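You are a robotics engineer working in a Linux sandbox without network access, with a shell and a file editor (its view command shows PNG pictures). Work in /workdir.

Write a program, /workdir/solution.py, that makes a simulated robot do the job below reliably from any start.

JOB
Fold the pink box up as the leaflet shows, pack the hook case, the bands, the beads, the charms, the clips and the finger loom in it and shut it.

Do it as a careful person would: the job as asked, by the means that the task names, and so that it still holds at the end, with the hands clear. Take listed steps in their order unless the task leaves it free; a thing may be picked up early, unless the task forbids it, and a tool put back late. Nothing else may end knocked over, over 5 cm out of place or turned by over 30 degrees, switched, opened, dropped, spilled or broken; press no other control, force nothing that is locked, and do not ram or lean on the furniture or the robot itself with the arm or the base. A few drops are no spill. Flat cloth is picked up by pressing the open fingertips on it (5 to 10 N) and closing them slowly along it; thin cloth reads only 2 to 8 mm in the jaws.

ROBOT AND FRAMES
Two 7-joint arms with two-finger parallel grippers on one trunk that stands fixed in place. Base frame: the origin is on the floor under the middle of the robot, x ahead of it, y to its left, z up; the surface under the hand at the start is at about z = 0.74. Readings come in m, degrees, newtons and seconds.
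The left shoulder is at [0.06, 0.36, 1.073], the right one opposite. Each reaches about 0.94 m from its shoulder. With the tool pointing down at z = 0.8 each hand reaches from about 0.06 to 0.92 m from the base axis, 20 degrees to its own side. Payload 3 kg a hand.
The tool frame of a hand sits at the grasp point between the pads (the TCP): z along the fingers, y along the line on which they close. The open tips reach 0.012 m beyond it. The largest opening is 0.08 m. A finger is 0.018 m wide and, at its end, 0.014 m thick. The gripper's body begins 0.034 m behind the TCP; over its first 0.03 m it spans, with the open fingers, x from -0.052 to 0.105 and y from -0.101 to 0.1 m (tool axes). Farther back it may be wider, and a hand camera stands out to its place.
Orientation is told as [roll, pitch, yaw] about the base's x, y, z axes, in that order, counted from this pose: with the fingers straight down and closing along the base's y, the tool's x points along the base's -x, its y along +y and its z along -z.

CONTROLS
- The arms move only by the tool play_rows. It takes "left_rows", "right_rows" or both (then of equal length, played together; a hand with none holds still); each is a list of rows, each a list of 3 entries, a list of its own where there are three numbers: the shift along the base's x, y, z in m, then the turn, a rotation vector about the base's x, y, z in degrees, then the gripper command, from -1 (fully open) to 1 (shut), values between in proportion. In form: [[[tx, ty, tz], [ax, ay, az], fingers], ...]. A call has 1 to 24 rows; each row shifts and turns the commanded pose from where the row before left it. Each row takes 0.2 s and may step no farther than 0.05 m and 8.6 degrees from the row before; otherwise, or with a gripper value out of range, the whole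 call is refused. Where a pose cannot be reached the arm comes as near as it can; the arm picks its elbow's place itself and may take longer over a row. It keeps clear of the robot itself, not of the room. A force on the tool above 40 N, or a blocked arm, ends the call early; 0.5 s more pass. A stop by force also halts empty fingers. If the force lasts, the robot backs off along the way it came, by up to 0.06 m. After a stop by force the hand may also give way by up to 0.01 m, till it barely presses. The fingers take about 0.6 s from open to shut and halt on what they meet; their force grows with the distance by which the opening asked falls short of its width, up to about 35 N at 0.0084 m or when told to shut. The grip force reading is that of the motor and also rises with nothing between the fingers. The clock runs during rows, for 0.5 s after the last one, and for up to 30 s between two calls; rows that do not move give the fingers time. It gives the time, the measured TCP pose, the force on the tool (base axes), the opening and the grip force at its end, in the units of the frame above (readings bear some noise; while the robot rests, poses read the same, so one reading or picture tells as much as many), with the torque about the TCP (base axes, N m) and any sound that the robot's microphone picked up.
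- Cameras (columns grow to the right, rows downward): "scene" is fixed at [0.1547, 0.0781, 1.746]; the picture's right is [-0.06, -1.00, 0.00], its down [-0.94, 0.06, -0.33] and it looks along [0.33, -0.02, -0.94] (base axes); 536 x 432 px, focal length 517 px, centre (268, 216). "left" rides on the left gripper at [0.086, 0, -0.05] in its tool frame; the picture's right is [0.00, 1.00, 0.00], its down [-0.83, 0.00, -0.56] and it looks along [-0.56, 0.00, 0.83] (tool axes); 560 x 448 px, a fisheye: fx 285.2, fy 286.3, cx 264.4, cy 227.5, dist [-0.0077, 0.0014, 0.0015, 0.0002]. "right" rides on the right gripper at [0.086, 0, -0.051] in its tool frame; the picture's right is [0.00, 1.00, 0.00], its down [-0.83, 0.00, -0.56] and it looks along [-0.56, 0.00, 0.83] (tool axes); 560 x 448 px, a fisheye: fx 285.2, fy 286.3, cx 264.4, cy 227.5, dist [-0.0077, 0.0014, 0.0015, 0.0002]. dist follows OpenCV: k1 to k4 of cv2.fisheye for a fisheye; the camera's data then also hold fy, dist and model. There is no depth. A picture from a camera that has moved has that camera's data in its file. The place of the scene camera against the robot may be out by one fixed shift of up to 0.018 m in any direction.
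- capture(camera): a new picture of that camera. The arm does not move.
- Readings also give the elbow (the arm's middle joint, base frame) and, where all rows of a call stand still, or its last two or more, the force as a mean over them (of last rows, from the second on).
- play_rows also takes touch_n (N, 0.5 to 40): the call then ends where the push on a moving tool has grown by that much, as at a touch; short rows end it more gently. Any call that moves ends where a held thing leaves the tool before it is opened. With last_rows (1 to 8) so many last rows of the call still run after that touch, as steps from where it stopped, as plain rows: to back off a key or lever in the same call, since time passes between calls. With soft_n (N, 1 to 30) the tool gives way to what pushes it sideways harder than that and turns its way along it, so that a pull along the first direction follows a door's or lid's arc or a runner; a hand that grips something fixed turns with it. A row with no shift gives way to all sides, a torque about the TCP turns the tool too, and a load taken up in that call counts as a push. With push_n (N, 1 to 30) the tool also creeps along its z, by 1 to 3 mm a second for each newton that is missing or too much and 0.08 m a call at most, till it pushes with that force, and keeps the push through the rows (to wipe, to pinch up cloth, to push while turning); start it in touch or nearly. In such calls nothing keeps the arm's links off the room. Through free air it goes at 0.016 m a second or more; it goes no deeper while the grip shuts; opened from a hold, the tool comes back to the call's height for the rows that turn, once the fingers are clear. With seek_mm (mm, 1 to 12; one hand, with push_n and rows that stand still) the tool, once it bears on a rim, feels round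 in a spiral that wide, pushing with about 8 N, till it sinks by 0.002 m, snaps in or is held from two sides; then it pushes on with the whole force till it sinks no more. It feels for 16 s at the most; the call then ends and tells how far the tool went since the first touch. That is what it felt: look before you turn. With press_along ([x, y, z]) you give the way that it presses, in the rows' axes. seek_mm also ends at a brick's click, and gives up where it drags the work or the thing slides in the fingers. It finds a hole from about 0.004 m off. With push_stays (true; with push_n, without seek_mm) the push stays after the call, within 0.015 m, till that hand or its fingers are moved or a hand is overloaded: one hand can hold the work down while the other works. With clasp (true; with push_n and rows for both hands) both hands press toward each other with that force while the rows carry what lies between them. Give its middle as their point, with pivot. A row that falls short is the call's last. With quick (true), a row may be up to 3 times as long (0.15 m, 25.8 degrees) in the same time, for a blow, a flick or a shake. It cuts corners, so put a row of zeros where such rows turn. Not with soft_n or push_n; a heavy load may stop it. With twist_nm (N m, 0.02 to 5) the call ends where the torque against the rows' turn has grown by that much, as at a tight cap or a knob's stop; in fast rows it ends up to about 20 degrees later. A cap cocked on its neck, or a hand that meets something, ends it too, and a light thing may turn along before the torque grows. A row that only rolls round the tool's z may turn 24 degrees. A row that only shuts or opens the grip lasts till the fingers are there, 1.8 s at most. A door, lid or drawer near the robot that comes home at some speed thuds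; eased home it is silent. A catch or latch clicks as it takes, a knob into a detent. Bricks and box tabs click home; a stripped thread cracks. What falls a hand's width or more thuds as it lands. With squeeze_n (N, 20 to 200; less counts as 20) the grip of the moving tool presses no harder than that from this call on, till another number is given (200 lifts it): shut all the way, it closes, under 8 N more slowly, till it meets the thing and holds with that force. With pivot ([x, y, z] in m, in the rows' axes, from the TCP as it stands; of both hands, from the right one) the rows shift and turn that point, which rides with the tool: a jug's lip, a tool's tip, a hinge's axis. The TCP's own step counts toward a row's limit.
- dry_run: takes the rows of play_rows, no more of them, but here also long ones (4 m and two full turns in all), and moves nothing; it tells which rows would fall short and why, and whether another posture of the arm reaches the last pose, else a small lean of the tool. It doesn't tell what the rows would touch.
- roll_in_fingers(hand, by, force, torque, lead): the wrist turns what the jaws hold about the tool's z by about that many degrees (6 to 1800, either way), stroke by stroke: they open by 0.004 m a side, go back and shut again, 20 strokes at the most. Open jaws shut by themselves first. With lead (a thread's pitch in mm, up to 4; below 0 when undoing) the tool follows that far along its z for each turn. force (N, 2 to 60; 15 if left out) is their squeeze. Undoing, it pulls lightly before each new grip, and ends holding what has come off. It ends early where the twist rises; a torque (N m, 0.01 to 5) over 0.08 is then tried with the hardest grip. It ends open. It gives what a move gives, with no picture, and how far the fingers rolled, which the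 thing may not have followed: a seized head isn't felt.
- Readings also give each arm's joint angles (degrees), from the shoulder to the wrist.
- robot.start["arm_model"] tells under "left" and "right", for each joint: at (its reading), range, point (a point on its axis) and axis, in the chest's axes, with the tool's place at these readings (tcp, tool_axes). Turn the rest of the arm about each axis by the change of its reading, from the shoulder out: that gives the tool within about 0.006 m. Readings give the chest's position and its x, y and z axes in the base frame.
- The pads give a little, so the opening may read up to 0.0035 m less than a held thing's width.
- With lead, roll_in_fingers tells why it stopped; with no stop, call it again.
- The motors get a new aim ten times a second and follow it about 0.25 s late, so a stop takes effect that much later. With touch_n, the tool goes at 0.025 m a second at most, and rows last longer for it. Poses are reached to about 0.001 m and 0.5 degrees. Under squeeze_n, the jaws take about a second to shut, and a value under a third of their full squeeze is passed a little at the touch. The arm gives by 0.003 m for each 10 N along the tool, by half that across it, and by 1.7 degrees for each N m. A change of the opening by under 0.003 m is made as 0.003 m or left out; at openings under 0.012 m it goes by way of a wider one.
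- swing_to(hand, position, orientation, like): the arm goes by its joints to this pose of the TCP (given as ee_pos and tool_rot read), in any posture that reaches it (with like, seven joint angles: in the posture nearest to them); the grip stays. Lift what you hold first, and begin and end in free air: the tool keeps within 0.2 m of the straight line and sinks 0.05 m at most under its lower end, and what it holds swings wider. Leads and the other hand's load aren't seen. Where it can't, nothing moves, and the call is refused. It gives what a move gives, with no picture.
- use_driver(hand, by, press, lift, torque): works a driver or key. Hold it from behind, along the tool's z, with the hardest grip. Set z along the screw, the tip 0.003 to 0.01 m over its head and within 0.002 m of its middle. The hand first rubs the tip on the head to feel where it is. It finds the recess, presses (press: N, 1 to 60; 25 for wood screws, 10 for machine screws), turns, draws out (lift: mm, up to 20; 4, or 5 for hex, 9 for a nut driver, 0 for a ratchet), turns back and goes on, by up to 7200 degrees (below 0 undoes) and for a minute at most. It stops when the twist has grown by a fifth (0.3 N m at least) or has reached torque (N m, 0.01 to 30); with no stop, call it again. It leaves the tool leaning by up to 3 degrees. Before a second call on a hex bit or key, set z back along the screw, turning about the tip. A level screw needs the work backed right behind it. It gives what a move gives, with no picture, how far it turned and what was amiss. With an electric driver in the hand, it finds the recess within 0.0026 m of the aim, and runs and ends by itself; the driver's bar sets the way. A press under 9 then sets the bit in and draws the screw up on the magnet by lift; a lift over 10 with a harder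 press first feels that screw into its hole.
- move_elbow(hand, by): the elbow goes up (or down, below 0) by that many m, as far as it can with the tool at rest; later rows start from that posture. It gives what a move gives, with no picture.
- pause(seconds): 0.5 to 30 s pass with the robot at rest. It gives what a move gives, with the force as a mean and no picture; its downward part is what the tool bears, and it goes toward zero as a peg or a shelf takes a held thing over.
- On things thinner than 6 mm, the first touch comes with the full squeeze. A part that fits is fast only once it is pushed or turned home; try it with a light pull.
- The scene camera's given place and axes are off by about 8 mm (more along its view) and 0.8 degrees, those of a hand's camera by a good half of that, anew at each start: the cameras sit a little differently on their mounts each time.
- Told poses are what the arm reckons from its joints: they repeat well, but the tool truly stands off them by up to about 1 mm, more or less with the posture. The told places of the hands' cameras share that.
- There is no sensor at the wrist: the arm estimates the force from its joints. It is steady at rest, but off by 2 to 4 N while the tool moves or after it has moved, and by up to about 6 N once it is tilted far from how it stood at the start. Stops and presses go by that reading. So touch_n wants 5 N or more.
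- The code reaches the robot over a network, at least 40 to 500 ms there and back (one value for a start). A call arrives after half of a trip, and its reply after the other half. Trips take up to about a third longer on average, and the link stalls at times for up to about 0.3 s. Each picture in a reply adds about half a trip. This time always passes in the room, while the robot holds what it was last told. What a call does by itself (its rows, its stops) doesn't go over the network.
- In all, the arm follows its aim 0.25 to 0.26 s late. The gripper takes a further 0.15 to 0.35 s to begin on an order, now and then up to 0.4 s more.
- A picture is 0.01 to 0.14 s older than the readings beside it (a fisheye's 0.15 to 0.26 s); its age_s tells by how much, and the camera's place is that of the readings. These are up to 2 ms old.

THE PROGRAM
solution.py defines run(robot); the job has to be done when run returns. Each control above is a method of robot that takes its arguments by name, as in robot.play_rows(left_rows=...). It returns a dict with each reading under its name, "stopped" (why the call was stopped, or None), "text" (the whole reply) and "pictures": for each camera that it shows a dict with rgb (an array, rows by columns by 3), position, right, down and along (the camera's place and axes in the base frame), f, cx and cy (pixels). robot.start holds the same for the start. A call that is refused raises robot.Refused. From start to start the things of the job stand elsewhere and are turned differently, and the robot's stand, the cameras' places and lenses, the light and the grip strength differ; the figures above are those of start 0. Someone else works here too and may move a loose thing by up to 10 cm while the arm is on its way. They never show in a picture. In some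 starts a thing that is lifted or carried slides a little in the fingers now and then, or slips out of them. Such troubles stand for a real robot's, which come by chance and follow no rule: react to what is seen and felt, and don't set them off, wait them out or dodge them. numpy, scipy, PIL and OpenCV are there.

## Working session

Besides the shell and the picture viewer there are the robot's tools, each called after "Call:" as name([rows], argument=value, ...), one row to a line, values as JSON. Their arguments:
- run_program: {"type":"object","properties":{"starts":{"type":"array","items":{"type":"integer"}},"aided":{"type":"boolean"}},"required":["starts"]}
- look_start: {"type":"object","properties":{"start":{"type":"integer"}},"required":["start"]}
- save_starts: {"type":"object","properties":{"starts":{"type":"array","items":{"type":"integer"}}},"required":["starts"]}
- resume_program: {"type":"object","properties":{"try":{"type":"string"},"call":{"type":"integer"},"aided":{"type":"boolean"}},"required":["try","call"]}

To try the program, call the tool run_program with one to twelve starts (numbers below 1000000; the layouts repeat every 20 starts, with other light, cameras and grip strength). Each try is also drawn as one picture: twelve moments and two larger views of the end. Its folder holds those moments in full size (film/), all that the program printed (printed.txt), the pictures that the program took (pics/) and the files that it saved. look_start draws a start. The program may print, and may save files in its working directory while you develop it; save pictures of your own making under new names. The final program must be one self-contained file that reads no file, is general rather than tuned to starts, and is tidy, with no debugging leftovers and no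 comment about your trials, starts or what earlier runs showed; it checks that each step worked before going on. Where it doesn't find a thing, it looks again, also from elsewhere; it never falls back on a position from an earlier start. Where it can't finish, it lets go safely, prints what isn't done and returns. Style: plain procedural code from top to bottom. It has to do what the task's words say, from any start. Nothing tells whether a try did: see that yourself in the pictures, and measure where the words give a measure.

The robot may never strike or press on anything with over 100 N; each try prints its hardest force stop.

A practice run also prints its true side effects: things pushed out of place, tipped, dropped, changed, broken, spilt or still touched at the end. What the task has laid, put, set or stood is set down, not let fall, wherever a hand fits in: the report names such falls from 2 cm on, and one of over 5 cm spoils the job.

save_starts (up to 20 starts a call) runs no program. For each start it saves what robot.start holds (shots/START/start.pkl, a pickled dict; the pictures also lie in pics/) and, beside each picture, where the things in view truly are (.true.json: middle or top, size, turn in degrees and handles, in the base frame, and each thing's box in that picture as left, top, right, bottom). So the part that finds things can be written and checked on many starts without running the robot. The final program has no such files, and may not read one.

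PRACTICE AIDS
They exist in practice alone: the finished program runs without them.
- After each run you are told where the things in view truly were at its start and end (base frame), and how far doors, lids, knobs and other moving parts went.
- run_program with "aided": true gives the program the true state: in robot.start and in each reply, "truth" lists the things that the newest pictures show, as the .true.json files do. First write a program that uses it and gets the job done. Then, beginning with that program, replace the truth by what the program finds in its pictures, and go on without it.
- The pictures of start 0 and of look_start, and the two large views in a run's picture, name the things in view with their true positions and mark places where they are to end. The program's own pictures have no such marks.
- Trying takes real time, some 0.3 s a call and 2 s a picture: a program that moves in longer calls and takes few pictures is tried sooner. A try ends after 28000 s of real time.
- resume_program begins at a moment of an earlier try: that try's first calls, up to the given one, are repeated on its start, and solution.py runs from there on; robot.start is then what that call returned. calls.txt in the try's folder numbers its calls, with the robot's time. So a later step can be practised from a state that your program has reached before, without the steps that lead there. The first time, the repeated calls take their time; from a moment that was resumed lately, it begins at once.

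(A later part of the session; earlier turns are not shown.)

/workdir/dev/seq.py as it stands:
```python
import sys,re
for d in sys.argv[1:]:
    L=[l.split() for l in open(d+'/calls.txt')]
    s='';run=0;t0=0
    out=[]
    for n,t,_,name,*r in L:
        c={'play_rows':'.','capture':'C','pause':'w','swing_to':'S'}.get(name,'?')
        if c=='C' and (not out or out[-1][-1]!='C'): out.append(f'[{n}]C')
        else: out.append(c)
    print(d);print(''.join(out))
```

Call:
run_program(starts=[543,546,548,550,552,554,556,558,559,562,563,566], aided=true)

```text
start 543: the program ran to its end; ended at 839 s after 460 calls; force stops 0; side effects: none; picture: runs/104_start543/film.png
truly, at the start (base frame, m): pink box middle [0.563, 0.233, 0.741], turned -165.0 degrees; hook case middle [0.688, -0.105, 0.748], turned -14.0 degrees; pink box inside top [0.564, 0.232, 0.743], turned -165.0 degrees; bands middle [0.489, 0.464, 0.75], turned 57.0 degrees; beads middle [0.41, 0.478, 0.75], turned 60.0 degrees; charms middle [0.456, 0.547, 0.75], turned -90.0 degrees; clips middle [0.432, -0.197, 0.748], turned -146.0 degrees; finger loom middle [0.428, 0.015, 0.751], turned 159.0 degrees; pink box lid flap middle [0.634, -0.028, 0.741], turned to 0.0 degrees (shut 90.0, open 0.0); pink box lid middle [0.612, 0.054, 0.741], turned to 0.0 degrees (shut 90.0, open 0.0); pink box right lid wing middle [0.521, 0.027, 0.741], turned to 0.0 degrees (shut 90.0, open 0.0); pink box left lid wing middle [0.704, 0.076, 0.741], turned to 0.0 degrees (shut 90.0, open 0.0); pink box inner wall middle [0.525, 0.377, 0.741], turned to 0.0 degrees (shut 90.0, open 0.0); pink box back wall middle [0.588, 0.141, 0.741], turned to -0.0 degrees (shut 90.0, open 0.0);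 pink box wall top middle [0.532, 0.351, 0.741], turned to -0.0 degrees (shut 90.0, open 0.0); pink box right front ear middle [0.437, 0.3, 0.741], turned to -0.0 degrees (shut 90.0, open 0.0)
truly, at the end (base frame, m): pink box middle [0.486, 0.116, 0.741], turned 180.0 degrees; pink box inside top [0.486, 0.115, 0.743], turned 180.0 degrees; pink box wall top middle [0.486, 0.185, 0.789], turned to 88.1 degrees (shut 90.0, open 0.0); pink box front wall middle [0.486, 0.188, 0.765], turned to 89.4 degrees (shut 90.0, open 0.0); pink box inner wall middle [0.486, 0.181, 0.766], turned to 91.0 degrees (shut 90.0, open 0.0); pink box lid middle [0.486, 0.109, 0.787], turned to 93.7 degrees (shut 90.0, open 0.0); pink box right side middle [0.404, 0.117, 0.765], turned to 89.4 degrees (shut 90.0, open 0.0); pink box right lid wing middle [0.41, 0.112, 0.769], turned to 92.9 degrees (shut 90.0, open 0.0); pink box left side middle [0.568, 0.116, 0.765], turned to 89.4 degrees (shut 90.0, open 0.0); pink box back wall middle [0.486, 0.044, 0.765], turned to 87.4 degrees (shut 90.0, open 0.0); leaflet middle [0.843, 0.227, 0.873], turned -77.0 degrees
truly, parts that move: pink box lid flap turns from 90 (shut) to 0 (open) degrees: 0 at the start, 0 to 102.5 on the way, 85.9 at the end; pink box lid turns from 90 (shut) to 0 (open) degrees: 0 at the start, -0.1 to 93.7 on the way, 93.7 at the end; pink box right lid wing turns from 90 (shut) to 0 (open) degrees: 0 at the start, 0 to 164.2 on the way, 92.9 at the end; pink box left lid wing turns from 90 (shut) to 0 (open) degrees: 0 at the start, 0 to 161.8 on the way, 91.7 at the end; pink box inner wall turns from 90 (shut) to 0 (open) degrees: 0 at the start, 0 to 104.8 on the way, 91 at the end; pink box back wall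 turns from 90 (shut) to 0 (open) degrees: -0 at the start, -0.3 to 90.6 on the way, 87.4 at the end; pink box wall top turns from 90 (shut) to 0 (open) degrees: -0 at the start, -0.3 to 98.3 on the way, 88.1 at the end; pink box right front ear turns from 90 (shut) to 0 (open) degrees: -0 at the start, -26.8 to 148.7 on the way, 89.6 at the end
The hook case slipped out of the fingers.
The box is folded, packed and shut.

start 546: the program ran to its end; ended at 824 s after 434 calls; force stops 0; side effects: none; picture: runs/104_start546/film.png
truly, at the start (base frame, m): pink box middle [0.369, 0.067, 0.741], turned -16.0 degrees; hook case middle [0.54, -0.113, 0.748], turned -123.0 degrees; pink box inside top [0.369, 0.069, 0.743], turned -16.0 degrees; bands middle [0.581, 0.491, 0.75], turned 32.0 degrees; beads middle [0.382, 0.446, 0.75], turned -19.0 degrees; charms middle [0.458, 0.495, 0.75], turned 23.0 degrees; clips middle [0.434, -0.182, 0.748], turned 75.0 degrees; finger loom middle [0.352, -0.252, 0.751], turned -109.0 degrees; pink box lid flap middle [0.443, 0.328, 0.741], turned to 0.0 degrees (shut 90.0, open 0.0); leaflet middle [0.706, 0.177, 0.873], turned -96.0 degrees; pink box lid middle [0.419, 0.246, 0.741], turned to 0.0 degrees (shut 90.0, open 0.0); pink box right lid wing middle [0.511, 0.223, 0.741], turned to 0.0 degrees (shut 90.0, open 0.0); pink box left lid wing middle [0.329, 0.274, 0.741], turned to 0.0 degrees (shut 90.0, open 0.0); pink box right side middle [0.47, 0.039, 0.741], turned to -0.0 degrees (shut 90.0, open 0.0); pink box right front ear middle [0.443, -0.055, 0.741], turned to -0.0 degrees (shut 90.0, open 0.0); pink box right back ear middle [0.496, 0.13, 0.741], turned to 0.0 degrees (shut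 90.0, open 0.0)
truly, at the end (base frame, m): pink box middle [0.441, -0.115, 0.741], turned -1.0 degrees; pink box inside top [0.441, -0.113, 0.743], turned -1.0 degrees; pink box wall top middle [0.44, -0.184, 0.789], turned to 88.9 degrees (shut 90.0, open 0.0); pink box front wall middle [0.44, -0.187, 0.765], turned to 89.4 degrees (shut 90.0, open 0.0); pink box lid flap middle [0.44, -0.175, 0.769], turned to 86.7 degrees (shut 90.0, open 0.0); pink box lid middle [0.441, -0.108, 0.788], turned to 92.9 degrees (shut 90.0, open 0.0); pink box right side middle [0.523, -0.116, 0.765], turned to 89.2 degrees (shut 90.0, open 0.0); pink box left lid wing middle [0.365, -0.11, 0.77], turned to 93.6 degrees (shut 90.0, open 0.0); pink box left side middle [0.359, -0.114, 0.765], turned to 89.6 degrees (shut 90.0, open 0.0); leaflet middle [0.706, 0.177, 0.873], turned -96.0 degrees; pink box back wall middle [0.442, -0.042, 0.765], turned to 87.3 degrees (shut 90.0, open 0.0); pink box left back ear middle [0.386, -0.046, 0.765], turned to 89.4 degrees (shut 90.0, open 0.0)
truly, parts that move: pink box lid flap turns from 90 (shut) to 0 (open) degrees: 0 at the start, 0 to 105.2 on the way, 86.7 at the end; pink box lid turns from 90 (shut) to 0 (open) degrees: 0 at the start, -0.1 to 92.9 on the way, 92.9 at the end; pink box right lid wing turns from 90 (shut) to 0 (open) degrees: 0 at the start, 0 to 163.6 on the way, 92.6 at the end; pink box left lid wing turns from 90 (shut) to 0 (open) degrees: 0 at the start, 0 to 165.2 on the way, 93.6 at the end; pink box right side turns from 90 (shut) to 0 (open) degrees: -0 at the start, -0 to 146.4 on the way, 89.2 at the end; pink box right front ear turns from 90 (shut) to 0 (open) degrees: -0 at the start, -23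 to 145.2 on the way, 89.6 at the end; pink box right back ear turns from 90 (shut) to 0 (open) degrees: 0 at the start, -23.4 to 163.4 on the way, 89.4 at the end; pink box back wall turns from 90 (shut) to 0 (open) degrees: -0 at the start, -0.4 to 90.6 on the way, 87.3 at the end
The box is folded, packed and shut.

start 548: the program ran to its end; ended at 795 s after 449 calls; force stops 0; side effects: none; picture: runs/104_start548/film.png
truly, at the start (base frame, m): pink box middle [0.604, -0.026, 0.741], turned -16.0 degrees; hook case middle [0.732, -0.243, 0.748], turned -72.0 degrees; pink box inside top [0.605, -0.024, 0.743], turned -16.0 degrees; bands middle [0.444, 0.082, 0.75], turned 131.0 degrees; beads middle [0.495, 0.386, 0.75], turned 154.0 degrees; charms middle [0.553, 0.284, 0.75], turned -47.0 degrees; clips middle [0.494, -0.248, 0.748], turned -36.0 degrees; finger loom middle [0.421, -0.082, 0.751], turned 52.0 degrees; pink box left lid wing middle [0.564, 0.181, 0.741], turned to 0.0 degrees (shut 90.0, open 0.0); pink box inner wall middle [0.564, -0.169, 0.741], turned to 0.0 degrees (shut 90.0, open 0.0); pink box wall top middle [0.571, -0.143, 0.741], turned to -0.0 degrees (shut 90.0, open 0.0); pink box left front ear middle [0.477, -0.091, 0.741], turned to -0.0 degrees (shut 90.0, open 0.0); pink box front wall middle [0.578, -0.118, 0.741], turned to -0.0 degrees (shut 90.0, open 0.0); pink box left back ear middle [0.529, 0.094, 0.741], turned to 0.0 degrees (shut 90.0, open 0.0); pink box lid flap middle [0.678, 0.235, 0.741], turned to 0.0 degrees (shut 90.0, open 0.0); pink box lid middle [0.654, 0.152, 0.741], turned to 0.0 degrees (shut 90.0, open 0.0)
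truly, at the end (base frame, m): pink box middle [0.539, -0.119, 0.741], turned 0.0 degrees; pink box inside top [0.539, -0.117, 0.743], turned 0.0 degrees; pink box wall top middle [0.539, -0.187, 0.789], turned to 88.4 degrees (shut 90.0, open 0.0); pink box front wall middle [0.539, -0.191, 0.765], turned to 89.4 degrees (shut 90.0, open 0.0); pink box inner wall middle [0.539, -0.184, 0.766], turned to 90.7 degrees (shut 90.0, open 0.0); pink box lid flap middle [0.539, -0.179, 0.766], turned to 85.5 degrees (shut 90.0, open 0.0); pink box left side middle [0.457, -0.119, 0.765], turned to 89.5 degrees (shut 90.0, open 0.0); pink box left lid wing middle [0.463, -0.114, 0.769], turned to 93.2 degrees (shut 90.0, open 0.0); pink box lid middle [0.539, -0.112, 0.787], turned to 94.2 degrees (shut 90.0, open 0.0); pink box right side middle [0.621, -0.119, 0.765], turned to 89.5 degrees (shut 90.0, open 0.0); pink box left back ear middle [0.484, -0.05, 0.765], turned to 89.5 degrees (shut 90.0, open 0.0); pink box back wall middle [0.539, -0.046, 0.765], turned to 87.4 degrees (shut 90.0, open 0.0)
truly, parts that move: pink box left lid wing turns from 90 (shut) to 0 (open) degrees: 0 at the start, 0 to 164.9 on the way, 93.2 at the end; pink box inner wall turns from 90 (shut) to 0 (open) degrees: 0 at the start, 0 to 105.5 on the way, 90.7 at the end; pink box wall top turns from 90 (shut) to 0 (open) degrees: -0 at the start, -0.2 to 92.8 on the way, 88.4 at the end; pink box left front ear turns from 90 (shut) to 0 (open) degrees: -0 at the start, -27.8 to 145.5 on the way, 89.6 at the end; pink box front wall turns from 90 (shut) to 0 (open) degrees: -0 at the start, -0 to 91.3 on the way, 89.4 at the end; pink box left back ear turns from 90 (shut) to 0 (open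) degrees: 0 at the start, -27.8 to 163.7 on the way, 89.5 at the end; pink box lid flap turns from 90 (shut) to 0 (open) degrees: 0 at the start, 0 to 104.1 on the way, 85.5 at the end; pink box lid turns from 90 (shut) to 0 (open) degrees: 0 at the start, 0 to 94.2 on the way, 94.2 at the end
The box is folded, packed and shut.

start 550: the program ran to its end; ended at 815 s after 453 calls; force stops 0; side effects: none; picture: runs/104_start550/film.png
truly, at the start (base frame, m): pink box middle [0.379, 0.131, 0.741], turned -22.0 degrees; hook case middle [0.408, -0.239, 0.748], turned 3.0 degrees; pink box inside top [0.38, 0.133, 0.743], turned -22.0 degrees; bands middle [0.507, 0.479, 0.75], turned -88.0 degrees; beads middle [0.299, 0.435, 0.75], turned -51.0 degrees; charms middle [0.383, 0.415, 0.75], turned 42.0 degrees; clips middle [0.629, -0.169, 0.748], turned 21.0 degrees; finger loom middle [0.57, -0.072, 0.751], turned 67.0 degrees; pink box lid flap middle [0.482, 0.382, 0.741], turned to 0.0 degrees (shut 90.0, open 0.0); pink box left lid wing middle [0.363, 0.341, 0.741], turned to 0.0 degrees (shut 90.0, open 0.0); pink box lid middle [0.45, 0.302, 0.741], turned to -0.0 degrees (shut 90.0, open 0.0); pink box right lid wing middle [0.538, 0.269, 0.741], turned to 0.0 degrees (shut 90.0, open 0.0); pink box left back ear middle [0.318, 0.259, 0.741], turned to 0.0 degrees (shut 90.0, open 0.0); pink box back wall middle [0.415, 0.219, 0.741], turned to -0.0 degrees (shut 90.0, open 0.0); pink box right front ear middle [0.439, 0.001, 0.741], turned to -0.0 degrees (shut 90.0, open 0.0); pink box right back ear middle [0.512, 0.179, 0.741], turned to 0.0 degrees (shut 90.0, open 0.0)
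truly, at the end (base frame, m): pink box middle [0.439, -0.115, 0.741], turned 0.0 degrees; pink box inside top [0.439, -0.113, 0.743], turned 0.0 degrees; pink box wall top middle [0.439, -0.184, 0.789], turned to 88.4 degrees (shut 90.0, open 0.0); pink box front wall middle [0.439, -0.187, 0.765], turned to 89.4 degrees (shut 90.0, open 0.0); pink box inner wall middle [0.439, -0.18, 0.766], turned to 90.7 degrees (shut 90.0, open 0.0); pink box lid flap middle [0.439, -0.175, 0.769], turned to 86.8 degrees (shut 90.0, open 0.0); pink box lid middle [0.439, -0.108, 0.788], turned to 92.8 degrees (shut 90.0, open 0.0); pink box right lid wing middle [0.515, -0.111, 0.771], turned to 93.3 degrees (shut 90.0, open 0.0); pink box right side middle [0.521, -0.115, 0.765], turned to 89.2 degrees (shut 90.0, open 0.0); pink box left lid wing middle [0.362, -0.111, 0.771], turned to 92.3 degrees (shut 90.0, open 0.0); pink box left side middle [0.357, -0.115, 0.765], turned to 89.2 degrees (shut 90.0, open 0.0); pink box back wall middle [0.438, -0.042, 0.765], turned to 87.3 degrees (shut 90.0, open 0.0); pink box left back ear middle [0.383, -0.047, 0.765], turned to 89.4 degrees (shut 90.0, open 0.0); leaflet middle [0.768, 0.105, 0.873], turned -90.0 degrees
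truly, parts that move: pink box lid flap turns from 90 (shut) to 0 (open) degrees: 0 at the start, 0 to 99.8 on the way, 86.8 at the end; pink box left lid wing turns from 90 (shut) to 0 (open) degrees: 0 at the start, 0 to 163.7 on the way, 92.3 at the end; pink box lid turns from 90 (shut) to 0 (open) degrees: -0 at the start, -0 to 92.8 on the way, 92.8 at the end; pink box right lid wing turns from 90 (shut) to 0 (open) degrees: 0 at the start, 0 to 165.7 on the way, 93.3 at the end; pink box left back ear turns from 90 (shut) to 0 (open) degrees: 0 at the start, -27.4 to 160.4 on the way, 89.4 at the end; pink box back wall turns from 90 (shut) to 0 (open) degrees: -0 at the start, -0.2 to 90.6 on the way, 87.3 at the end; pink box right front ear turns from 90 (shut) to 0 (open) degrees: -0 at the start, -24.2 to 147.9 on the way, 89.6 at the end; pink box right back ear turns from 90 (shut) to 0 (open) degrees: 0 at the start, -24.6 to 161.8 on the way, 89.4 at the end
The box is folded, packed and shut.

start 552: the program ran to its end; ended at 724 s after 403 calls; force stops 0; side effects: none; picture: runs/104_start552/film.png
truly, at the start (base frame, m): pink box middle [0.508, 0.004, 0.741], turned -17.0 degrees; hook case middle [0.713, -0.298, 0.748], turned 46.0 degrees; pink box inside top [0.508, 0.005, 0.743], turned -17.0 degrees; bands middle [0.755, 0.349, 0.75], turned 77.0 degrees; beads middle [0.466, 0.424, 0.75], turned -154.0 degrees; charms middle [0.544, 0.371, 0.75], turned 101.0 degrees; clips middle [0.599, -0.288, 0.748], turned 88.0 degrees; finger loom middle [0.506, -0.229, 0.751], turned -167.0 degrees; pink box right front ear middle [0.58, -0.12, 0.741], turned to -0.0 degrees (shut 90.0, open 0.0); pink box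 inner wall middle [0.465, -0.139, 0.741], turned to 0.0 degrees (shut 90.0, open 0.0); pink box left lid wing middle [0.471, 0.211, 0.741], turned to 0.0 degrees (shut 90.0, open 0.0); pink box wall top middle [0.473, -0.113, 0.741], turned to -0.0 degrees (shut 90.0, open 0.0); pink box front wall middle [0.48, -0.088, 0.741], turned to -0.0 degrees (shut 90.0, open 0.0); pink box lid middle [0.561, 0.181, 0.741], turned to -0.0 degrees (shut 90.0, open 0.0); pink box left back ear middle [0.434, 0.124, 0.741], turned to 0.0 degrees (shut 90.0, open 0.0); pink box right side middle [0.608, -0.026, 0.741], turned to -0.0 degrees (shut 90.0, open 0.0)
truly, at the end (base frame, m): pink box middle [0.539, -0.115, 0.741], turned 0.0 degrees; pink box inside top [0.539, -0.113, 0.743], turned 0.0 degrees; pink box wall top middle [0.539, -0.183, 0.789], turned to 87.7 degrees (shut 90.0, open 0.0); pink box front wall middle [0.539, -0.187, 0.765], turned to 89.4 degrees (shut 90.0, open 0.0); pink box inner wall middle [0.539, -0.179, 0.766], turned to 91.4 degrees (shut 90.0, open 0.0); pink box lid flap middle [0.539, -0.175, 0.767], turned to 86.1 degrees (shut 90.0, open 0.0); pink box left side middle [0.457, -0.115, 0.765], turned to 89.3 degrees (shut 90.0, open 0.0); pink box left lid wing middle [0.462, -0.111, 0.77], turned to 91.9 degrees (shut 90.0, open 0.0); pink box lid middle [0.539, -0.108, 0.787], turned to 93.5 degrees (shut 90.0, open 0.0); pink box right side middle [0.621, -0.114, 0.765], turned to 89.3 degrees (shut 90.0, open 0.0); pink box left back ear middle [0.483, -0.047, 0.765], turned to 89.5 degrees (shut 90.0, open 0.0); pink box back wall middle [0.538, -0.042, 0.765], turned to 87.4 degrees (shut 90.0, open 0.0)
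truly, parts that move: pink box right front ear turns from 90 (shut) to 0 (open) degrees: -0 at the start, -19.1 to 144.9 on the way, 89.6 at the end; pink box inner wall turns from 90 (shut) to 0 (open) degrees: 0 at the start, 0 to 109.4 on the way, 91.4 at the end; pink box left lid wing turns from 90 (shut) to 0 (open) degrees: 0 at the start, 0 to 162.6 on the way, 91.9 at the end; pink box wall top turns from 90 (shut) to 0 (open) degrees: -0 at the start, -0.2 to 98.3 on the way, 87.7 at the end; pink box front wall turns from 90 (shut) to 0 (open) degrees: -0 at the start, -0.1 to 91 on the way, 89.4 at the end; pink box lid turns from 90 (shut) to 0 (open) degrees: -0 at the start, -0 to 93.5 on the way, 93.5 at the end; pink box left back ear turns from 90 (shut) to 0 (open) degrees: 0 at the start, -27.3 to 161.6 on the way, 89.5 at the end; pink box right side turns from 90 (shut) to 0 (open) degrees: -0 at the start, -0 to 144.9 on the way, 89.3 at the end
The box is folded, packed and shut.

start 554: the program ran to its end; ended at 764 s after 436 calls; force stops 1, the hardest at 40 N; side effects: none; picture: runs/104_start554/film.png
truly, at the start (base frame, m): pink box middle [0.577, 0.083, 0.741], turned 19.0 degrees; hook case middle [0.632, -0.212, 0.748], turned 41.0 degrees; pink box inside top [0.577, 0.085, 0.743], turned 19.0 degrees; bands middle [0.569, 0.451, 0.75], turned -179.0 degrees; beads middle [0.682, 0.341, 0.75], turned 88.0 degrees; charms middle [0.509, 0.514, 0.75], turned -7.0 degrees; clips middle [0.474, -0.137, 0.748], turned 178.0 degrees; finger loom middle [0.469, -0.195, 0.751], turned 152.0 degrees; pink box left front ear middle [0.51, -0.043, 0.741], turned to -0.0 degrees (shut 90.0, open 0.0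); pink box inner wall middle [0.626, -0.057, 0.741], turned to 0.0 degrees (shut 90.0, open 0.0); pink box wall top middle [0.617, -0.032, 0.741], turned to -0.0 degrees (shut 90.0, open 0.0); pink box front wall middle [0.609, -0.007, 0.741], turned to -0.0 degrees (shut 90.0, open 0.0); pink box left lid wing middle [0.426, 0.23, 0.741], turned to 0.0 degrees (shut 90.0, open 0.0); pink box lid flap middle [0.489, 0.339, 0.741], turned to 0.0 degrees (shut 90.0, open 0.0); pink box lid middle [0.517, 0.258, 0.741], turned to -0.0 degrees (shut 90.0, open 0.0); pink box left side middle [0.478, 0.049, 0.741], turned to -0.0 degrees (shut 90.0, open 0.0)
truly, at the end (base frame, m): pink box middle [0.535, -0.113, 0.741], turned -1.0 degrees; pink box inside top [0.535, -0.111, 0.743], turned -1.0 degrees; pink box wall top middle [0.535, -0.182, 0.789], turned to 88.9 degrees (shut 90.0, open 0.0); pink box front wall middle [0.535, -0.185, 0.765], turned to 89.4 degrees (shut 90.0, open 0.0); pink box inner wall middle [0.535, -0.178, 0.765], turned to 90.2 degrees (shut 90.0, open 0.0); pink box lid flap middle [0.535, -0.173, 0.768], turned to 86.5 degrees (shut 90.0, open 0.0); pink box left side middle [0.454, -0.112, 0.765], turned to 89.3 degrees (shut 90.0, open 0.0); pink box left lid wing middle [0.459, -0.108, 0.77], turned to 92.6 degrees (shut 90.0, open 0.0); pink box lid middle [0.536, -0.106, 0.788], turned to 93.1 degrees (shut 90.0, open 0.0); pink box right side middle [0.617, -0.114, 0.765], turned to 89.3 degrees (shut 90.0, open 0.0); pink box left back ear middle [0.481, -0.044, 0.765], turned to 89.4 degrees (shut 90.0, open 0.0); pink box back wall middle [0.536, -0.04, 0.765], turned to 87.3 degrees (shut 90.0, open 0.0); leaflet middle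 [0.835, 0.179, 0.873], turned -91.0 degrees
truly, parts that move: pink box left front ear turns from 90 (shut) to 0 (open) degrees: -0 at the start, -27.1 to 147.7 on the way, 89.6 at the end; pink box inner wall turns from 90 (shut) to 0 (open) degrees: 0 at the start, 0 to 108.1 on the way, 90.2 at the end; pink box wall top turns from 90 (shut) to 0 (open) degrees: -0 at the start, -0.3 to 98.1 on the way, 88.9 at the end; pink box front wall turns from 90 (shut) to 0 (open) degrees: -0 at the start, -0.1 to 90.9 on the way, 89.4 at the end; pink box left lid wing turns from 90 (shut) to 0 (open) degrees: 0 at the start, 0 to 164.9 on the way, 92.6 at the end; pink box lid flap turns from 90 (shut) to 0 (open) degrees: 0 at the start, 0 to 103 on the way, 86.5 at the end; pink box lid turns from 90 (shut) to 0 (open) degrees: -0 at the start, -0 to 93.1 on the way, 93.1 at the end; pink box left side turns from 90 (shut) to 0 (open) degrees: -0 at the start, -0 to 147.8 on the way, 89.3 at the end
Trying again: a hand ran into something.
The box is folded, packed and shut.

start 556: the program ran to its end; ended at 718 s after 422 calls; force stops 0; side effects: none; picture: runs/104_start556/film.png
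truly, at the start (base frame, m): pink box middle [0.405, -0.016, 0.741], turned 18.0 degrees; hook case middle [0.463, -0.296, 0.748], turned 59.0 degrees; pink box inside top [0.405, -0.015, 0.743], turned 18.0 degrees; bands middle [0.323, 0.355, 0.75], turned 44.0 degrees; beads middle [0.513, 0.381, 0.75], turned 28.0 degrees; charms middle [0.395, 0.431, 0.75], turned 53.0 degrees; clips middle [0.541, -0.209, 0.748], turned 124.0 degrees; finger loom middle [0.371, -0.287, 0.751], turned 32.0 degrees; pink box right front ear middle [0.536, -0.076, 0.741], turned to -0.0 degrees (shut 90.0, open 0.0); pink box inner wall middle [0.452, -0.157, 0.741], turned to -0.0 degrees (shut 90.0, open 0.0); pink box right lid wing middle [0.436, 0.192, 0.741], turned to 0.0 degrees (shut 90.0, open 0.0); pink box wall top middle [0.444, -0.132, 0.741], turned to -0.0 degrees (shut 90.0, open 0.0); pink box front wall middle [0.435, -0.107, 0.741], turned to -0.0 degrees (shut 90.0, open 0.0); pink box lid flap middle [0.32, 0.241, 0.741], turned to 0.0 degrees (shut 90.0, open 0.0); leaflet middle [0.752, 0.091, 0.873], turned -91.0 degrees; pink box right back ear middle [0.475, 0.107, 0.741], turned to 0.0 degrees (shut 90.0, open 0.0)
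truly, at the end (base frame, m): pink box middle [0.439, -0.119, 0.741], turned 0.0 degrees; pink box inside top [0.439, -0.117, 0.743], turned 0.0 degrees; pink box wall top middle [0.439, -0.187, 0.789], turned to 88.8 degrees (shut 90.0, open 0.0); pink box front wall middle [0.439, -0.19, 0.765], turned to 89.4 degrees (shut 90.0, open 0.0); pink box inner wall middle [0.439, -0.183, 0.765], turned to 90.3 degrees (shut 90.0, open 0.0); pink box lid flap middle [0.439, -0.179, 0.765], turned to 85.4 degrees (shut 90.0, open 0.0); pink box lid middle [0.439, -0.111, 0.786], turned to 94.3 degrees (shut 90.0, open 0.0); pink box right side middle [0.521, -0.119, 0.765], turned to 89.5 degrees (shut 90.0, open 0.0); pink box left side middle [0.358, -0.119, 0.765], turned to 89.5 degrees (shut 90.0, open 0.0); pink box left lid wing middle [0.363, -0.114, 0.769], turned to 93.2 degrees (shut 90.0, open 0.0); pink box back wall middle [0.439, -0.046, 0.765], turned to 87.4 degrees (shut 90.0, open 0.0); pink box left back ear middle [0.384, -0.05, 0.765], turned to 89.4 degrees (shut 90.0, open 0.0); leaflet middle [0.752, 0.091, 0.873], turned -91.0 degrees
truly, parts that move: pink box right front ear turns from 90 (shut) to 0 (open) degrees: -0 at the start, -21.6 to 142.9 on the way, 89.6 at the end; pink box inner wall turns from 90 (shut) to 0 (open) degrees: -0 at the start, -0 to 108.7 on the way, 90.3 at the end; pink box right lid wing turns from 90 (shut) to 0 (open) degrees: 0 at the start, 0 to 164.2 on the way, 92.4 at the end; pink box wall top turns from 90 (shut) to 0 (open) degrees: -0 at the start, -0.2 to 98.3 on the way, 88.8 at the end; pink box front wall turns from 90 (shut) to 0 (open) degrees: -0 at the start, -0.1 to 91.2 on the way, 89.4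 at the end; pink box lid flap turns from 90 (shut) to 0 (open) degrees: 0 at the start, 0 to 101.3 on the way, 85.4 at the end; pink box right back ear turns from 90 (shut) to 0 (open) degrees: 0 at the start, -22 to 163.9 on the way, 89.5 at the end; pink box lid turns from 90 (shut) to 0 (open) degrees: -0 at the start, -0 to 94.3 on the way, 94.3 at the end
The box is folded, packed and shut.

start 558: the program ran to its end; ended at 812 s after 461 calls; force stops 1, the hardest at 40 N; side effects: none; picture: runs/104_start558/film.png
truly, at the start (base frame, m): pink box middle [0.44, -0.078, 0.741], turned -157.0 degrees; hook case middle [0.342, -0.243, 0.748], turned -64.0 degrees; pink box inside top [0.441, -0.079, 0.743], turned -157.0 degrees; bands middle [0.306, 0.217, 0.75], turned -74.0 degrees; beads middle [0.414, 0.265, 0.75], turned -40.0 degrees; charms middle [0.549, 0.272, 0.75], turned 86.0 degrees; clips middle [0.266, -0.317, 0.748], turned 9.0 degrees; finger loom middle [0.348, -0.395, 0.751], turned 126.0 degrees; leaflet middle [0.757, 0.006, 0.873], turned -85.0 degrees; pink box left front ear middle [0.498, 0.054, 0.741], turned to -0.0 degrees (shut 90.0, open 0.0); pink box lid flap middle [0.548, -0.326, 0.741], turned to 0.0 degrees (shut 90.0, open 0.0); pink box left side middle [0.537, -0.036, 0.741], turned to -0.0 degrees (shut 90.0, open 0.0); pink box lid middle [0.514, -0.247, 0.741], turned to 0.0 degrees (shut 90.0, open 0.0); pink box right lid wing middle [0.429, -0.288, 0.741], turned to 0.0 degrees (shut 90.0, open 0.0); pink box left lid wing middle [0.602, -0.212, 0.741], turned to 0.0 degrees (shut 90.0, open 0.0); pink box inner wall middle [0.381, 0.059, 0.741], turned to 0.0 degrees (shut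 90.0, open 0.0)
truly, at the end (base frame, m): pink box middle [0.439, 0.118, 0.741], turned -180.0 degrees; pink box inside top [0.439, 0.117, 0.743], turned -180.0 degrees; pink box wall top middle [0.439, 0.187, 0.789], turned to 88.3 degrees (shut 90.0, open 0.0); pink box front wall middle [0.439, 0.19, 0.765], turned to 89.4 degrees (shut 90.0, open 0.0); pink box inner wall middle [0.439, 0.183, 0.766], turned to 90.8 degrees (shut 90.0, open 0.0); pink box lid flap middle [0.439, 0.179, 0.768], turned to 86.3 degrees (shut 90.0, open 0.0); pink box lid middle [0.439, 0.111, 0.788], turned to 93.4 degrees (shut 90.0, open 0.0); pink box left side middle [0.521, 0.119, 0.765], turned to 89.3 degrees (shut 90.0, open 0.0); pink box right lid wing middle [0.363, 0.114, 0.77], turned to 92.3 degrees (shut 90.0, open 0.0); pink box right side middle [0.357, 0.118, 0.765], turned to 89.3 degrees (shut 90.0, open 0.0); pink box back wall middle [0.439, 0.046, 0.765], turned to 87.4 degrees (shut 90.0, open 0.0)
truly, parts that move: pink box left front ear turns from 90 (shut) to 0 (open) degrees: -0 at the start, -23.5 to 148.2 on the way, 89.6 at the end; pink box lid flap turns from 90 (shut) to 0 (open) degrees: 0 at the start, 0 to 102.8 on the way, 86.3 at the end; pink box left side turns from 90 (shut) to 0 (open) degrees: -0 at the start, -0 to 146.6 on the way, 89.3 at the end; pink box lid turns from 90 (shut) to 0 (open) degrees: 0 at the start, -0.1 to 93.4 on the way, 93.4 at the end; pink box right lid wing turns from 90 (shut) to 0 (open) degrees: 0 at the start, 0 to 163.9 on the way, 92.3 at the end; pink box left lid wing turns from 90 (shut) to 0 (open) degrees: 0 at the start, 0 to 164 on the way, 92.7 at the end; pink box inner wall turns from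 90 (shut) to 0 (open) degrees: 0 at the start, 0 to 108.7 on the way, 90.8 at the end; pink box wall top turns from 90 (shut) to 0 (open) degrees: -0 at the start, -0.3 to 98.2 on the way, 88.3 at the end
Trying again: a hand ran into something.
The box is folded, packed and shut.

start 559: the program ran to its end; ended at 877 s after 429 calls; force stops 0; side effects: none; picture: runs/104_start559/film.png
truly, at the start (base frame, m): pink box middle [0.39, 0.061, 0.741], turned 26.0 degrees; hook case middle [0.449, -0.225, 0.748], turned -139.0 degrees; pink box inside top [0.389, 0.063, 0.743], turned 26.0 degrees; bands middle [0.353, 0.449, 0.75], turned -5.0 degrees; beads middle [0.537, 0.49, 0.75], turned -65.0 degrees; charms middle [0.525, 0.392, 0.75], turned 128.0 degrees; clips middle [0.292, -0.154, 0.748], turned 4.0 degrees; finger loom middle [0.314, -0.269, 0.751], turned 134.0 degrees; pink box right lid wing middle [0.394, 0.272, 0.741], turned to 0.0 degrees (shut 90.0, open 0.0); pink box front wall middle [0.431, -0.024, 0.741], turned to -0.0 degrees (shut 90.0, open 0.0); pink box wall top middle [0.443, -0.049, 0.741], turned to -0.0 degrees (shut 90.0, open 0.0); pink box inner wall middle [0.454, -0.073, 0.741], turned to 0.0 degrees (shut 90.0, open 0.0); pink box left front ear middle [0.337, -0.072, 0.741], turned to -0.0 degrees (shut 90.0, open 0.0); pink box lid flap middle [0.273, 0.305, 0.741], turned to 0.0 degrees (shut 90.0, open 0.0); pink box right back ear middle [0.443, 0.192, 0.741], turned to 0.0 degrees (shut 90.0, open 0.0); pink box left side middle [0.295, 0.016, 0.741], turned to 0.0 degrees (shut 90.0, open 0.0)
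truly, at the end (base frame, m): pink box middle [0.396, -0.116, 0.741], turned -1.0 degrees; pink box inside top [0.396, -0.114, 0.743], turned -1.0 degrees; pink box wall top middle [0.395, -0.184, 0.789], turned to 88.1 degrees (shut 90.0, open 0.0); pink box front wall middle [0.395, -0.187, 0.765], turned to 89.4 degrees (shut 90.0, open 0.0); pink box lid flap middle [0.395, -0.176, 0.768], turned to 86.3 degrees (shut 90.0, open 0.0); pink box lid middle [0.396, -0.109, 0.788], turned to 93.3 degrees (shut 90.0, open 0.0); pink box right side middle [0.477, -0.117, 0.765], turned to 89.3 degrees (shut 90.0, open 0.0); pink box right lid wing middle [0.472, -0.112, 0.77], turned to 92.9 degrees (shut 90.0, open 0.0); pink box left lid wing middle [0.32, -0.11, 0.77], turned to 94.5 degrees (shut 90.0, open 0.0); pink box left side middle [0.314, -0.115, 0.765], turned to 89.3 degrees (shut 90.0, open 0.0); pink box back wall middle [0.396, -0.043, 0.765], turned to 87.4 degrees (shut 90.0, open 0.0); leaflet middle [0.685, 0.032, 0.873], turned -105.0 degrees
truly, parts that move: pink box right lid wing turns from 90 (shut) to 0 (open) degrees: 0 at the start, 0 to 164.2 on the way, 92.9 at the end; pink box front wall turns from 90 (shut) to 0 (open) degrees: -0 at the start, -0 to 91.3 on the way, 89.4 at the end; pink box wall top turns from 90 (shut) to 0 (open) degrees: -0 at the start, -0.2 to 97.2 on the way, 88.1 at the end; pink box inner wall turns from 90 (shut) to 0 (open) degrees: 0 at the start, 0 to 107.9 on the way, 91 at the end; pink box left front ear turns from 90 (shut) to 0 (open) degrees: -0 at the start, -25.3 to 144.2 on the way, 89.6 at the end; pink box lid flap turns from 90 (shut) to 0 (open) degrees: 0 at the start, 0 to 102.3 on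 the way, 86.3 at the end; pink box right back ear turns from 90 (shut) to 0 (open) degrees: 0 at the start, -23.3 to 162.8 on the way, 89.4 at the end; pink box left side turns from 90 (shut) to 0 (open) degrees: 0 at the start, 0 to 147.2 on the way, 89.3 at the end
The box is folded, packed and shut.

start 562: the program ran to its end; ended at 733 s after 396 calls; force stops 0; side effects: none; picture: runs/104_start562/film.png
truly, at the start (base frame, m): pink box middle [0.435, -0.028, 0.741], turned 5.0 degrees; hook case middle [0.502, -0.383, 0.748], turned -13.0 degrees; pink box inside top [0.434, -0.026, 0.743], turned 5.0 degrees; bands middle [0.314, 0.225, 0.75], turned -45.0 degrees; beads middle [0.484, 0.33, 0.75], turned -19.0 degrees; charms middle [0.604, 0.226, 0.75], turned 70.0 degrees; clips middle [0.367, -0.353, 0.748], turned -118.0 degrees; finger loom middle [0.435, -0.312, 0.751], turned -40.0 degrees; pink box right lid wing middle [0.513, 0.168, 0.741], turned to 0.0 degrees (shut 90.0, open 0.0); pink box right back ear middle [0.531, 0.075, 0.741], turned to 0.0 degrees (shut 90.0, open 0.0); pink box lid middle [0.419, 0.157, 0.741], turned to -0.0 degrees (shut 90.0, open 0.0); pink box lid flap middle [0.412, 0.242, 0.741], turned to 0.0 degrees (shut 90.0, open 0.0); pink box inner wall middle [0.447, -0.176, 0.741], turned to 0.0 degrees (shut 90.0, open 0.0); pink box back wall middle [0.427, 0.067, 0.741], turned to -0.0 degrees (shut 90.0, open 0.0); pink box wall top middle [0.445, -0.15, 0.741], turned to -0.0 degrees (shut 90.0, open 0.0); pink box right side middle [0.539, -0.019, 0.741], turned to -0.0 degrees (shut 90.0, open 0.0)
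truly, at the end (base frame, m): pink box middle [0.443, -0.119, 0.741], turned -1.0 degrees; pink box inside top [0.443, -0.118, 0.743], turned -1.0 degrees; pink box wall top middle [0.442, -0.188, 0.789], turned to 88.3 degrees (shut 90.0, open 0.0); pink box front wall middle [0.442, -0.191, 0.765], turned to 89.4 degrees (shut 90.0, open 0.0); pink box lid flap middle [0.442, -0.179, 0.769], turned to 86.7 degrees (shut 90.0, open 0.0); pink box lid middle [0.443, -0.112, 0.788], turned to 92.9 degrees (shut 90.0, open 0.0); pink box right side middle [0.524, -0.12, 0.765], turned to 89.2 degrees (shut 90.0, open 0.0); pink box left lid wing middle [0.367, -0.114, 0.77], turned to 93.1 degrees (shut 90.0, open 0.0); pink box left side middle [0.361, -0.118, 0.765], turned to 89.2 degrees (shut 90.0, open 0.0); leaflet middle [0.721, -0.151, 0.873], turned -101.0 degrees; pink box back wall middle [0.444, -0.047, 0.765], turned to 87.3 degrees (shut 90.0, open 0.0); pink box left back ear middle [0.388, -0.05, 0.765], turned to 89.4 degrees (shut 90.0, open 0.0)
truly, parts that move: pink box right lid wing turns from 90 (shut) to 0 (open) degrees: 0 at the start, 0 to 161.4 on the way, 91 at the end; pink box right back ear turns from 90 (shut) to 0 (open) degrees: 0 at the start, -23.9 to 161.4 on the way, 89.4 at the end; pink box lid turns from 90 (shut) to 0 (open) degrees: -0 at the start, -0.1 to 92.9 on the way, 92.9 at the end; pink box lid flap turns from 90 (shut) to 0 (open) degrees: 0 at the start, 0 to 103.4 on the way, 86.7 at the end; pink box inner wall turns from 90 (shut) to 0 (open) degrees: 0 at the start, 0 to 105 on the way, 90.8 at the end; pink box back wall turns from 90 (shut) to 0 (open) degrees: -0 at the start, -0.2 to 90.6 on the way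, 87.3 at the end; pink box wall top turns from 90 (shut) to 0 (open) degrees: -0 at the start, -0.2 to 97.9 on the way, 88.3 at the end; pink box right side turns from 90 (shut) to 0 (open) degrees: -0 at the start, -0 to 146.6 on the way, 89.2 at the end
The box is folded, packed and shut.

start 563: the program ran to its end; ended at 760 s after 425 calls; force stops 0; side effects: none; picture: runs/104_start563/film.png
truly, at the start (base frame, m): pink box middle [0.564, 0.233, 0.741], turned -165.0 degrees; hook case middle [0.688, -0.105, 0.748], turned -14.0 degrees; pink box inside top [0.564, 0.232, 0.743], turned -165.0 degrees; bands middle [0.489, 0.464, 0.75], turned 57.0 degrees; beads middle [0.41, 0.478, 0.75], turned 60.0 degrees; charms middle [0.456, 0.547, 0.75], turned -90.0 degrees; clips middle [0.432, -0.197, 0.748], turned -146.0 degrees; finger loom middle [0.428, 0.015, 0.751], turned 159.0 degrees; pink box right lid wing middle [0.521, 0.027, 0.741], turned to 0.0 degrees (shut 90.0, open 0.0); pink box inner wall middle [0.525, 0.377, 0.741], turned to 0.0 degrees (shut 90.0, open 0.0); pink box lid flap middle [0.634, -0.028, 0.741], turned to 0.0 degrees (shut 90.0, open 0.0); pink box right back ear middle [0.487, 0.114, 0.741], turned to 0.0 degrees (shut 90.0, open 0.0); pink box lid middle [0.612, 0.054, 0.741], turned to 0.0 degrees (shut 90.0, open 0.0); pink box wall top middle [0.532, 0.351, 0.741], turned to -0.0 degrees (shut 90.0, open 0.0); pink box right front ear middle [0.437, 0.3, 0.741], turned to -0.0 degrees (shut 90.0, open 0.0); pink box front wall middle [0.539, 0.325, 0.741], turned to -0.0 degrees (shut 90.0, open 0.0)
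truly, at the end (base frame, m): pink box middle [0.485, 0.118, 0.741], turned 180.0 degrees; pink box inside top [0.485, 0.116, 0.743], turned 180.0 degrees; pink box wall top middle [0.485, 0.186, 0.789], turned to 84.6 degrees (shut 90.0, open 0.0); pink box front wall middle [0.485, 0.19, 0.765], turned to 89.4 degrees (shut 90.0, open 0.0); pink box inner wall middle [0.485, 0.183, 0.766], turned to 94.4 degrees (shut 90.0, open 0.0); pink box lid flap middle [0.485, 0.178, 0.766], turned to 85.7 degrees (shut 90.0, open 0.0); pink box lid middle [0.485, 0.111, 0.787], turned to 93.9 degrees (shut 90.0, open 0.0); pink box right side middle [0.404, 0.118, 0.765], turned to 89.4 degrees (shut 90.0, open 0.0); pink box right lid wing middle [0.409, 0.113, 0.769], turned to 92.4 degrees (shut 90.0, open 0.0); pink box left side middle [0.567, 0.118, 0.765], turned to 89.4 degrees (shut 90.0, open 0.0); pink box back wall middle [0.485, 0.045, 0.765], turned to 87.4 degrees (shut 90.0, open 0.0); leaflet middle [0.843, 0.227, 0.873], turned -77.0 degrees
truly, parts that move: pink box right lid wing turns from 90 (shut) to 0 (open) degrees: 0 at the start, 0 to 164 on the way, 92.4 at the end; pink box inner wall turns from 90 (shut) to 0 (open) degrees: 0 at the start, 0 to 113.4 on the way, 94.4 at the end; pink box lid flap turns from 90 (shut) to 0 (open) degrees: 0 at the start, 0 to 102 on the way, 85.7 at the end; pink box right back ear turns from 90 (shut) to 0 (open) degrees: 0 at the start, -25.7 to 162.1 on the way, 89.6 at the end; pink box lid turns from 90 (shut) to 0 (open) degrees: 0 at the start, -0.1 to 93.9 on the way, 93.9 at the end; pink box wall top turns from 90 (shut) to 0 (open) degrees: -0 at the start, -0.3 to 86.3 on the way, 84.6 at the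 end; pink box right front ear turns from 90 (shut) to 0 (open) degrees: -0 at the start, -25.2 to 145.8 on the way, 89.6 at the end; pink box front wall turns from 90 (shut) to 0 (open) degrees: -0 at the start, -0 to 91.7 on the way, 89.4 at the end
The box is folded, packed and shut.

start 566: the program ran to its end; ended at 829 s after 429 calls; force stops 0; side effects: none; picture: runs/104_start566/film.png
truly, at the start (base frame, m): pink box middle [0.369, 0.067, 0.741], turned -16.0 degrees; hook case middle [0.54, -0.113, 0.748], turned -123.0 degrees; pink box inside top [0.369, 0.069, 0.743], turned -16.0 degrees; bands middle [0.581, 0.491, 0.75], turned 32.0 degrees; beads middle [0.382, 0.446, 0.75], turned -19.0 degrees; charms middle [0.458, 0.495, 0.75], turned 23.0 degrees; clips middle [0.434, -0.182, 0.748], turned 75.0 degrees; finger loom middle [0.352, -0.252, 0.751], turned -109.0 degrees; pink box lid flap middle [0.443, 0.328, 0.741], turned to 0.0 degrees (shut 90.0, open 0.0); pink box lid middle [0.419, 0.246, 0.741], turned to 0.0 degrees (shut 90.0, open 0.0); pink box right lid wing middle [0.511, 0.223, 0.741], turned to 0.0 degrees (shut 90.0, open 0.0); pink box left lid wing middle [0.329, 0.274, 0.741], turned to 0.0 degrees (shut 90.0, open 0.0); pink box right front ear middle [0.443, -0.055, 0.741], turned to -0.0 degrees (shut 90.0, open 0.0); pink box right side middle [0.47, 0.039, 0.741], turned to -0.0 degrees (shut 90.0, open 0.0); pink box back wall middle [0.395, 0.159, 0.741], turned to -0.0 degrees (shut 90.0, open 0.0); leaflet middle [0.706, 0.177, 0.873], turned -96.0 degrees
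truly, at the end (base frame, m): pink box middle [0.441, -0.116, 0.741], turned -1.0 degrees; pink box inside top [0.441, -0.114, 0.743], turned -1.0 degrees; pink box wall top middle [0.44, -0.184, 0.789], turned to 88.5 degrees (shut 90.0, open 0.0); pink box front wall middle [0.44, -0.187, 0.765], turned to 89.4 degrees (shut 90.0, open 0.0); pink box inner wall middle [0.44, -0.18, 0.766], turned to 90.6 degrees (shut 90.0, open 0.0); pink box lid flap middle [0.44, -0.176, 0.767], turned to 86.1 degrees (shut 90.0, open 0.0); pink box lid middle [0.441, -0.109, 0.787], turned to 93.6 degrees (shut 90.0, open 0.0); pink box right side middle [0.522, -0.117, 0.765], turned to 89.3 degrees (shut 90.0, open 0.0); pink box left lid wing middle [0.365, -0.11, 0.77], turned to 94.5 degrees (shut 90.0, open 0.0); pink box left side middle [0.359, -0.115, 0.765], turned to 89.3 degrees (shut 90.0, open 0.0); leaflet middle [0.706, 0.177, 0.873], turned -96.0 degrees; pink box back wall middle [0.441, -0.043, 0.765], turned to 87.4 degrees (shut 90.0, open 0.0); pink box left back ear middle [0.386, -0.047, 0.765], turned to 89.4 degrees (shut 90.0, open 0.0)
truly, parts that move: pink box lid flap turns from 90 (shut) to 0 (open) degrees: 0 at the start, 0 to 102.9 on the way, 86.1 at the end; pink box lid turns from 90 (shut) to 0 (open) degrees: 0 at the start, -0.1 to 93.6 on the way, 93.6 at the end; pink box right lid wing turns from 90 (shut) to 0 (open) degrees: 0 at the start, 0 to 163.4 on the way, 92.4 at the end; pink box left lid wing turns from 90 (shut) to 0 (open) degrees: 0 at the start, 0 to 166.7 on the way, 94.5 at the end; pink box right front ear turns from 90 (shut) to 0 (open) degrees: -0 at the start, -24.3 to 149 on the way, 89.6 at the end; pink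 box right side turns from 90 (shut) to 0 (open) degrees: -0 at the start, -0 to 146.9 on the way, 89.3 at the end; pink box back wall turns from 90 (shut) to 0 (open) degrees: -0 at the start, -0.2 to 90.6 on the way, 87.4 at the end; pink box right back ear turns from 90 (shut) to 0 (open) degrees: 0 at the start, -24.7 to 161.3 on the way, 89.4 at the end
The box is folded, packed and shut.
```

```bash
cd /workdir; cp dev/sol_v3.py solution.py; f() { sed -E 's/\[ +/[/g; s/ +/ /g; s/\(the readings are from after the stop\)//' | cut -c1-230; }; grep -B7 -A8 "slipped" runs/104_start543/log.txt | f; for s in 554 558; do echo == $s; grep -B3 -A1 "passed its limit" runs/104_start$s/log.txt | f; done; python3 dev/seq.py runs/102_start503 | tail -c 330
```

```text
[388] THING hook case err [0.3 0.2] 0 floor 0
[389] close_on<attempt l[219.3 317.3 29.8] F[1 1 0] g42 |[0 0 1] -0 0
[390] close_on<attempt l[219.3 317.7 4.6] F[-2 1 2] g42 |[0 0 1] -0 0
[391] grip<close_on l[219.3 317.5 4.8] F[-1 1 2] g19 |[0 0 1] -0 0
[392] cap right |[0 0 1] -0 0
INHAND hook case 2 0.9427020017829646
[393] travel<lift_to l[123.7 203.3 68.2] F[1 2 1] g8 ['stopped in row 6 (right hand): the held thing left the tool; the commanded pose is now the measured one'] |[0 0 1] -0 0
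PRINT The hook case slipped out of the fingers.
[394] travel<keep_elbows_out l[-38.4 484.9 299.8] F[1 1 0] g60 f[-32.7 -256.4 171.3] F[1 1 0] g60 |[0 0 1] -0 0
SWING right
[395] swing_elbow_out<keep_elbows_out |[0 0 1] -0 0
[396] travel<pictures f[0.3 -152.3 190.9] F[0 0 0] g80 l[-0.3 200. 189.7] F[0 1 1] g80 |[0 0 1] -0 0
[397] cap left |[0 0 1] -0 0
[398] cap right |[0 0 1] -0 0
[398] SEEN [484.9 115.5 0.4] 0.84 err [-0.1 0.5] 0.4 
[399] travel<pictures f[26.4 -1.3 151.6] F[1 0 1] g80 l[-38.7 485.8 169.9] F[-1 1 0] g59 |[0 0 1] -0 0
== 554
[191] travel<roll_front f[-0.2 -153.4 74.6] F[0 0 -1] g42 |[1 -2 2] -0 0
[192] travel<roll_front f[-0.6 -153. 55.7] F[1 1 1] g42 |[1 -2 2] -0 0
[193] roll_front<attempt f[-0.1 -70.2 49. ] F[0 -1 5] g43 fafrea=96 nefrea=95 frwa=91 wato=59 inwa=7 |[1 -2 1] -0 0
[194] roll_front<attempt f[1. -56.7 32.9] F[1 1 4] g41 ['stopped in row 20 (left hand): the force on the tool passed its limit at 40 N ; the commanded pose is now the measured one'] fafrea=92 nefrea=92 frwa=90 wato=96 inwa=15 |[1 
PRINT Trying again: a hand ran into something.
== 558
[62] travel<hold_down l[30.3 168.2 10. ] F[0 0 0] g0 |[0 -1 1] -0 0
[63] hold_down<slide_blank l[29.8 168.6 2.9] F[-3 0 8] g0 |[0 -1 2] -0 0
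[64] hold_down<slide_blank l[29.8 168.6 2.8] F[-4 0 11] g0 |[0 -1 2] -0 0
[65] slide_blank<attempt l[27.1 160.6 3.2] F[0 0 0] g0 f[35. -118.8 3.3] F[-1 -1 1] g0 ['stopped in row 4 (right hand): the force on the tool passed its limit at 40 N ; the commanded pose is now the measured one'] |[4 -9 1] -1 0
PRINT Trying again: a hand ran into something.
6]CC.................[295]CC..[299]C...[303]C.[305]C..........[316]C...[320]C.[322]C..........[333]C...[337]C.[339]C..........[350]CC.[353]CC.[356]C...[360]C.[362]C......[369]C...[373]C.[375]C.....[381]C...[385]C..S.[390]CC.[393]CC..[397]C...[401]C.[403]C.....[409]CC.[412]CC........w..[425]C..................w..[447]CC.[450]CC.
```

```bash
cd /workdir; grep -H "slipped" runs/*/printed.txt | sed -E 's#runs/##; s#/printed.txt:The # #; s# slipped.*##' | awk '{split($1,a,"start"); print $0, "layout", a[2]%20}'; ls -d runs/0[6-9]*_start* runs/1*_start* | awk '{split($1,a,"start"); if (a[2]%20==3) print}' | tr '\n' ' '; sed -n '/^\[399\]/,/^\[415\]/p' runs/104_start543/log.txt | sed -E 's/\[ +/[/g; s/ +/ /g' | cut -c1-150
```

```text
072_start201 hook case layout 1
081_start306 clips layout 6
087_start304 hook case layout 4
087_start318 charms layout 18
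095_start418 beads layout 18
095_start418 beads layout 18
097_start420 beads layout 0
098_start447 finger loom layout 7
099_start454 finger loom layout 14
102_start503 hook case layout 3
104_start543 hook case layout 3
runs/063_start3 runs/064_start3 runs/072_start203 runs/081_start303 runs/087_start303 runs/092_start403 runs/096_start423 runs/102_start503 runs/104_start543 runs/104_start563 [399] travel<pictures f[26.4 -1.3 151.6] F[1 0 1] g80 l[-38.7 485.8 169.9] F[-1 1 0] g59 |[0 0 1] -0 0
[400] cap left |[0 0 1] -0 0
[401] cap right |[0 0 1] -0 0
PACKED charms True [46.8 -33.2 3. ] -144 True
PACKED bands True [-45.2 -31.2 3. ] 10 True
PACKED beads True [0.6 -31.3 3. ] 21 True
PACKED finger loom True [38.6 19.7 3. ] -181 True
PACKED clips True [-36.6 17.3 3. ] -34 True
SPOT hook case (8, 48)
[402] travel<retire f[-32.6 -256.3 172.1] F[0 0 0] g59 |[0 0 1] -0 0
[403] travel<pictures l[169. 257.3 114.9] F[1 1 0] g41 |[0 0 1] -0 0
[404] cap right |[0 0 1] -0 0
[404] THING hook case err [0.8 -0.3] -0 floor 0
[405] close_on<attempt l[168.9 257.7 29.3] F[0 0 0] g41 |[0 0 1] -0 0
[406] close_on<attempt l[169. 257.9 4.6] F[-1 -1 2] g41 |[0 0 1] -0 0
[407] grip<close_on l[169. 257.9 4.6] F[-1 0 2] g19 |[0 0 1] -0 0
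[408] cap right |[0 0 1] -0 0
INHAND hook case 2 0.9511776251226692
[409] travel<lift_to l[-4.3 48.3 67.5] F[1 2 1] g19 |[0 0 1] -0 0
[410] cap right |[0 0 1] -0 0
INHAND hook case 2 0.9415728490426494
[411] lower<attempt l[-3.9 48.7 33.4] F[-1 1 1] g19 |[0 0 1] -0 0
[412] lower<attempt l[-4.3 47.9 7.7] F[0 1 2] g19 |[0 0 1] -0 0
[413] grip<release l[-4.2 48.2 7.7] F[0 1 1] g26 |[0 0 1] -0 0
[414] release<carry l[-3.7 48.7 33.6] F[-1 0 0] g26 |[0 0 1] -0 0
[415] travel<pictures f[0.7 -151.3 191.4] F[0 1 1] g80 l[0.4 200.3 189.3] F[1 -1 0] g80 |[0 0 1] -0 0
```

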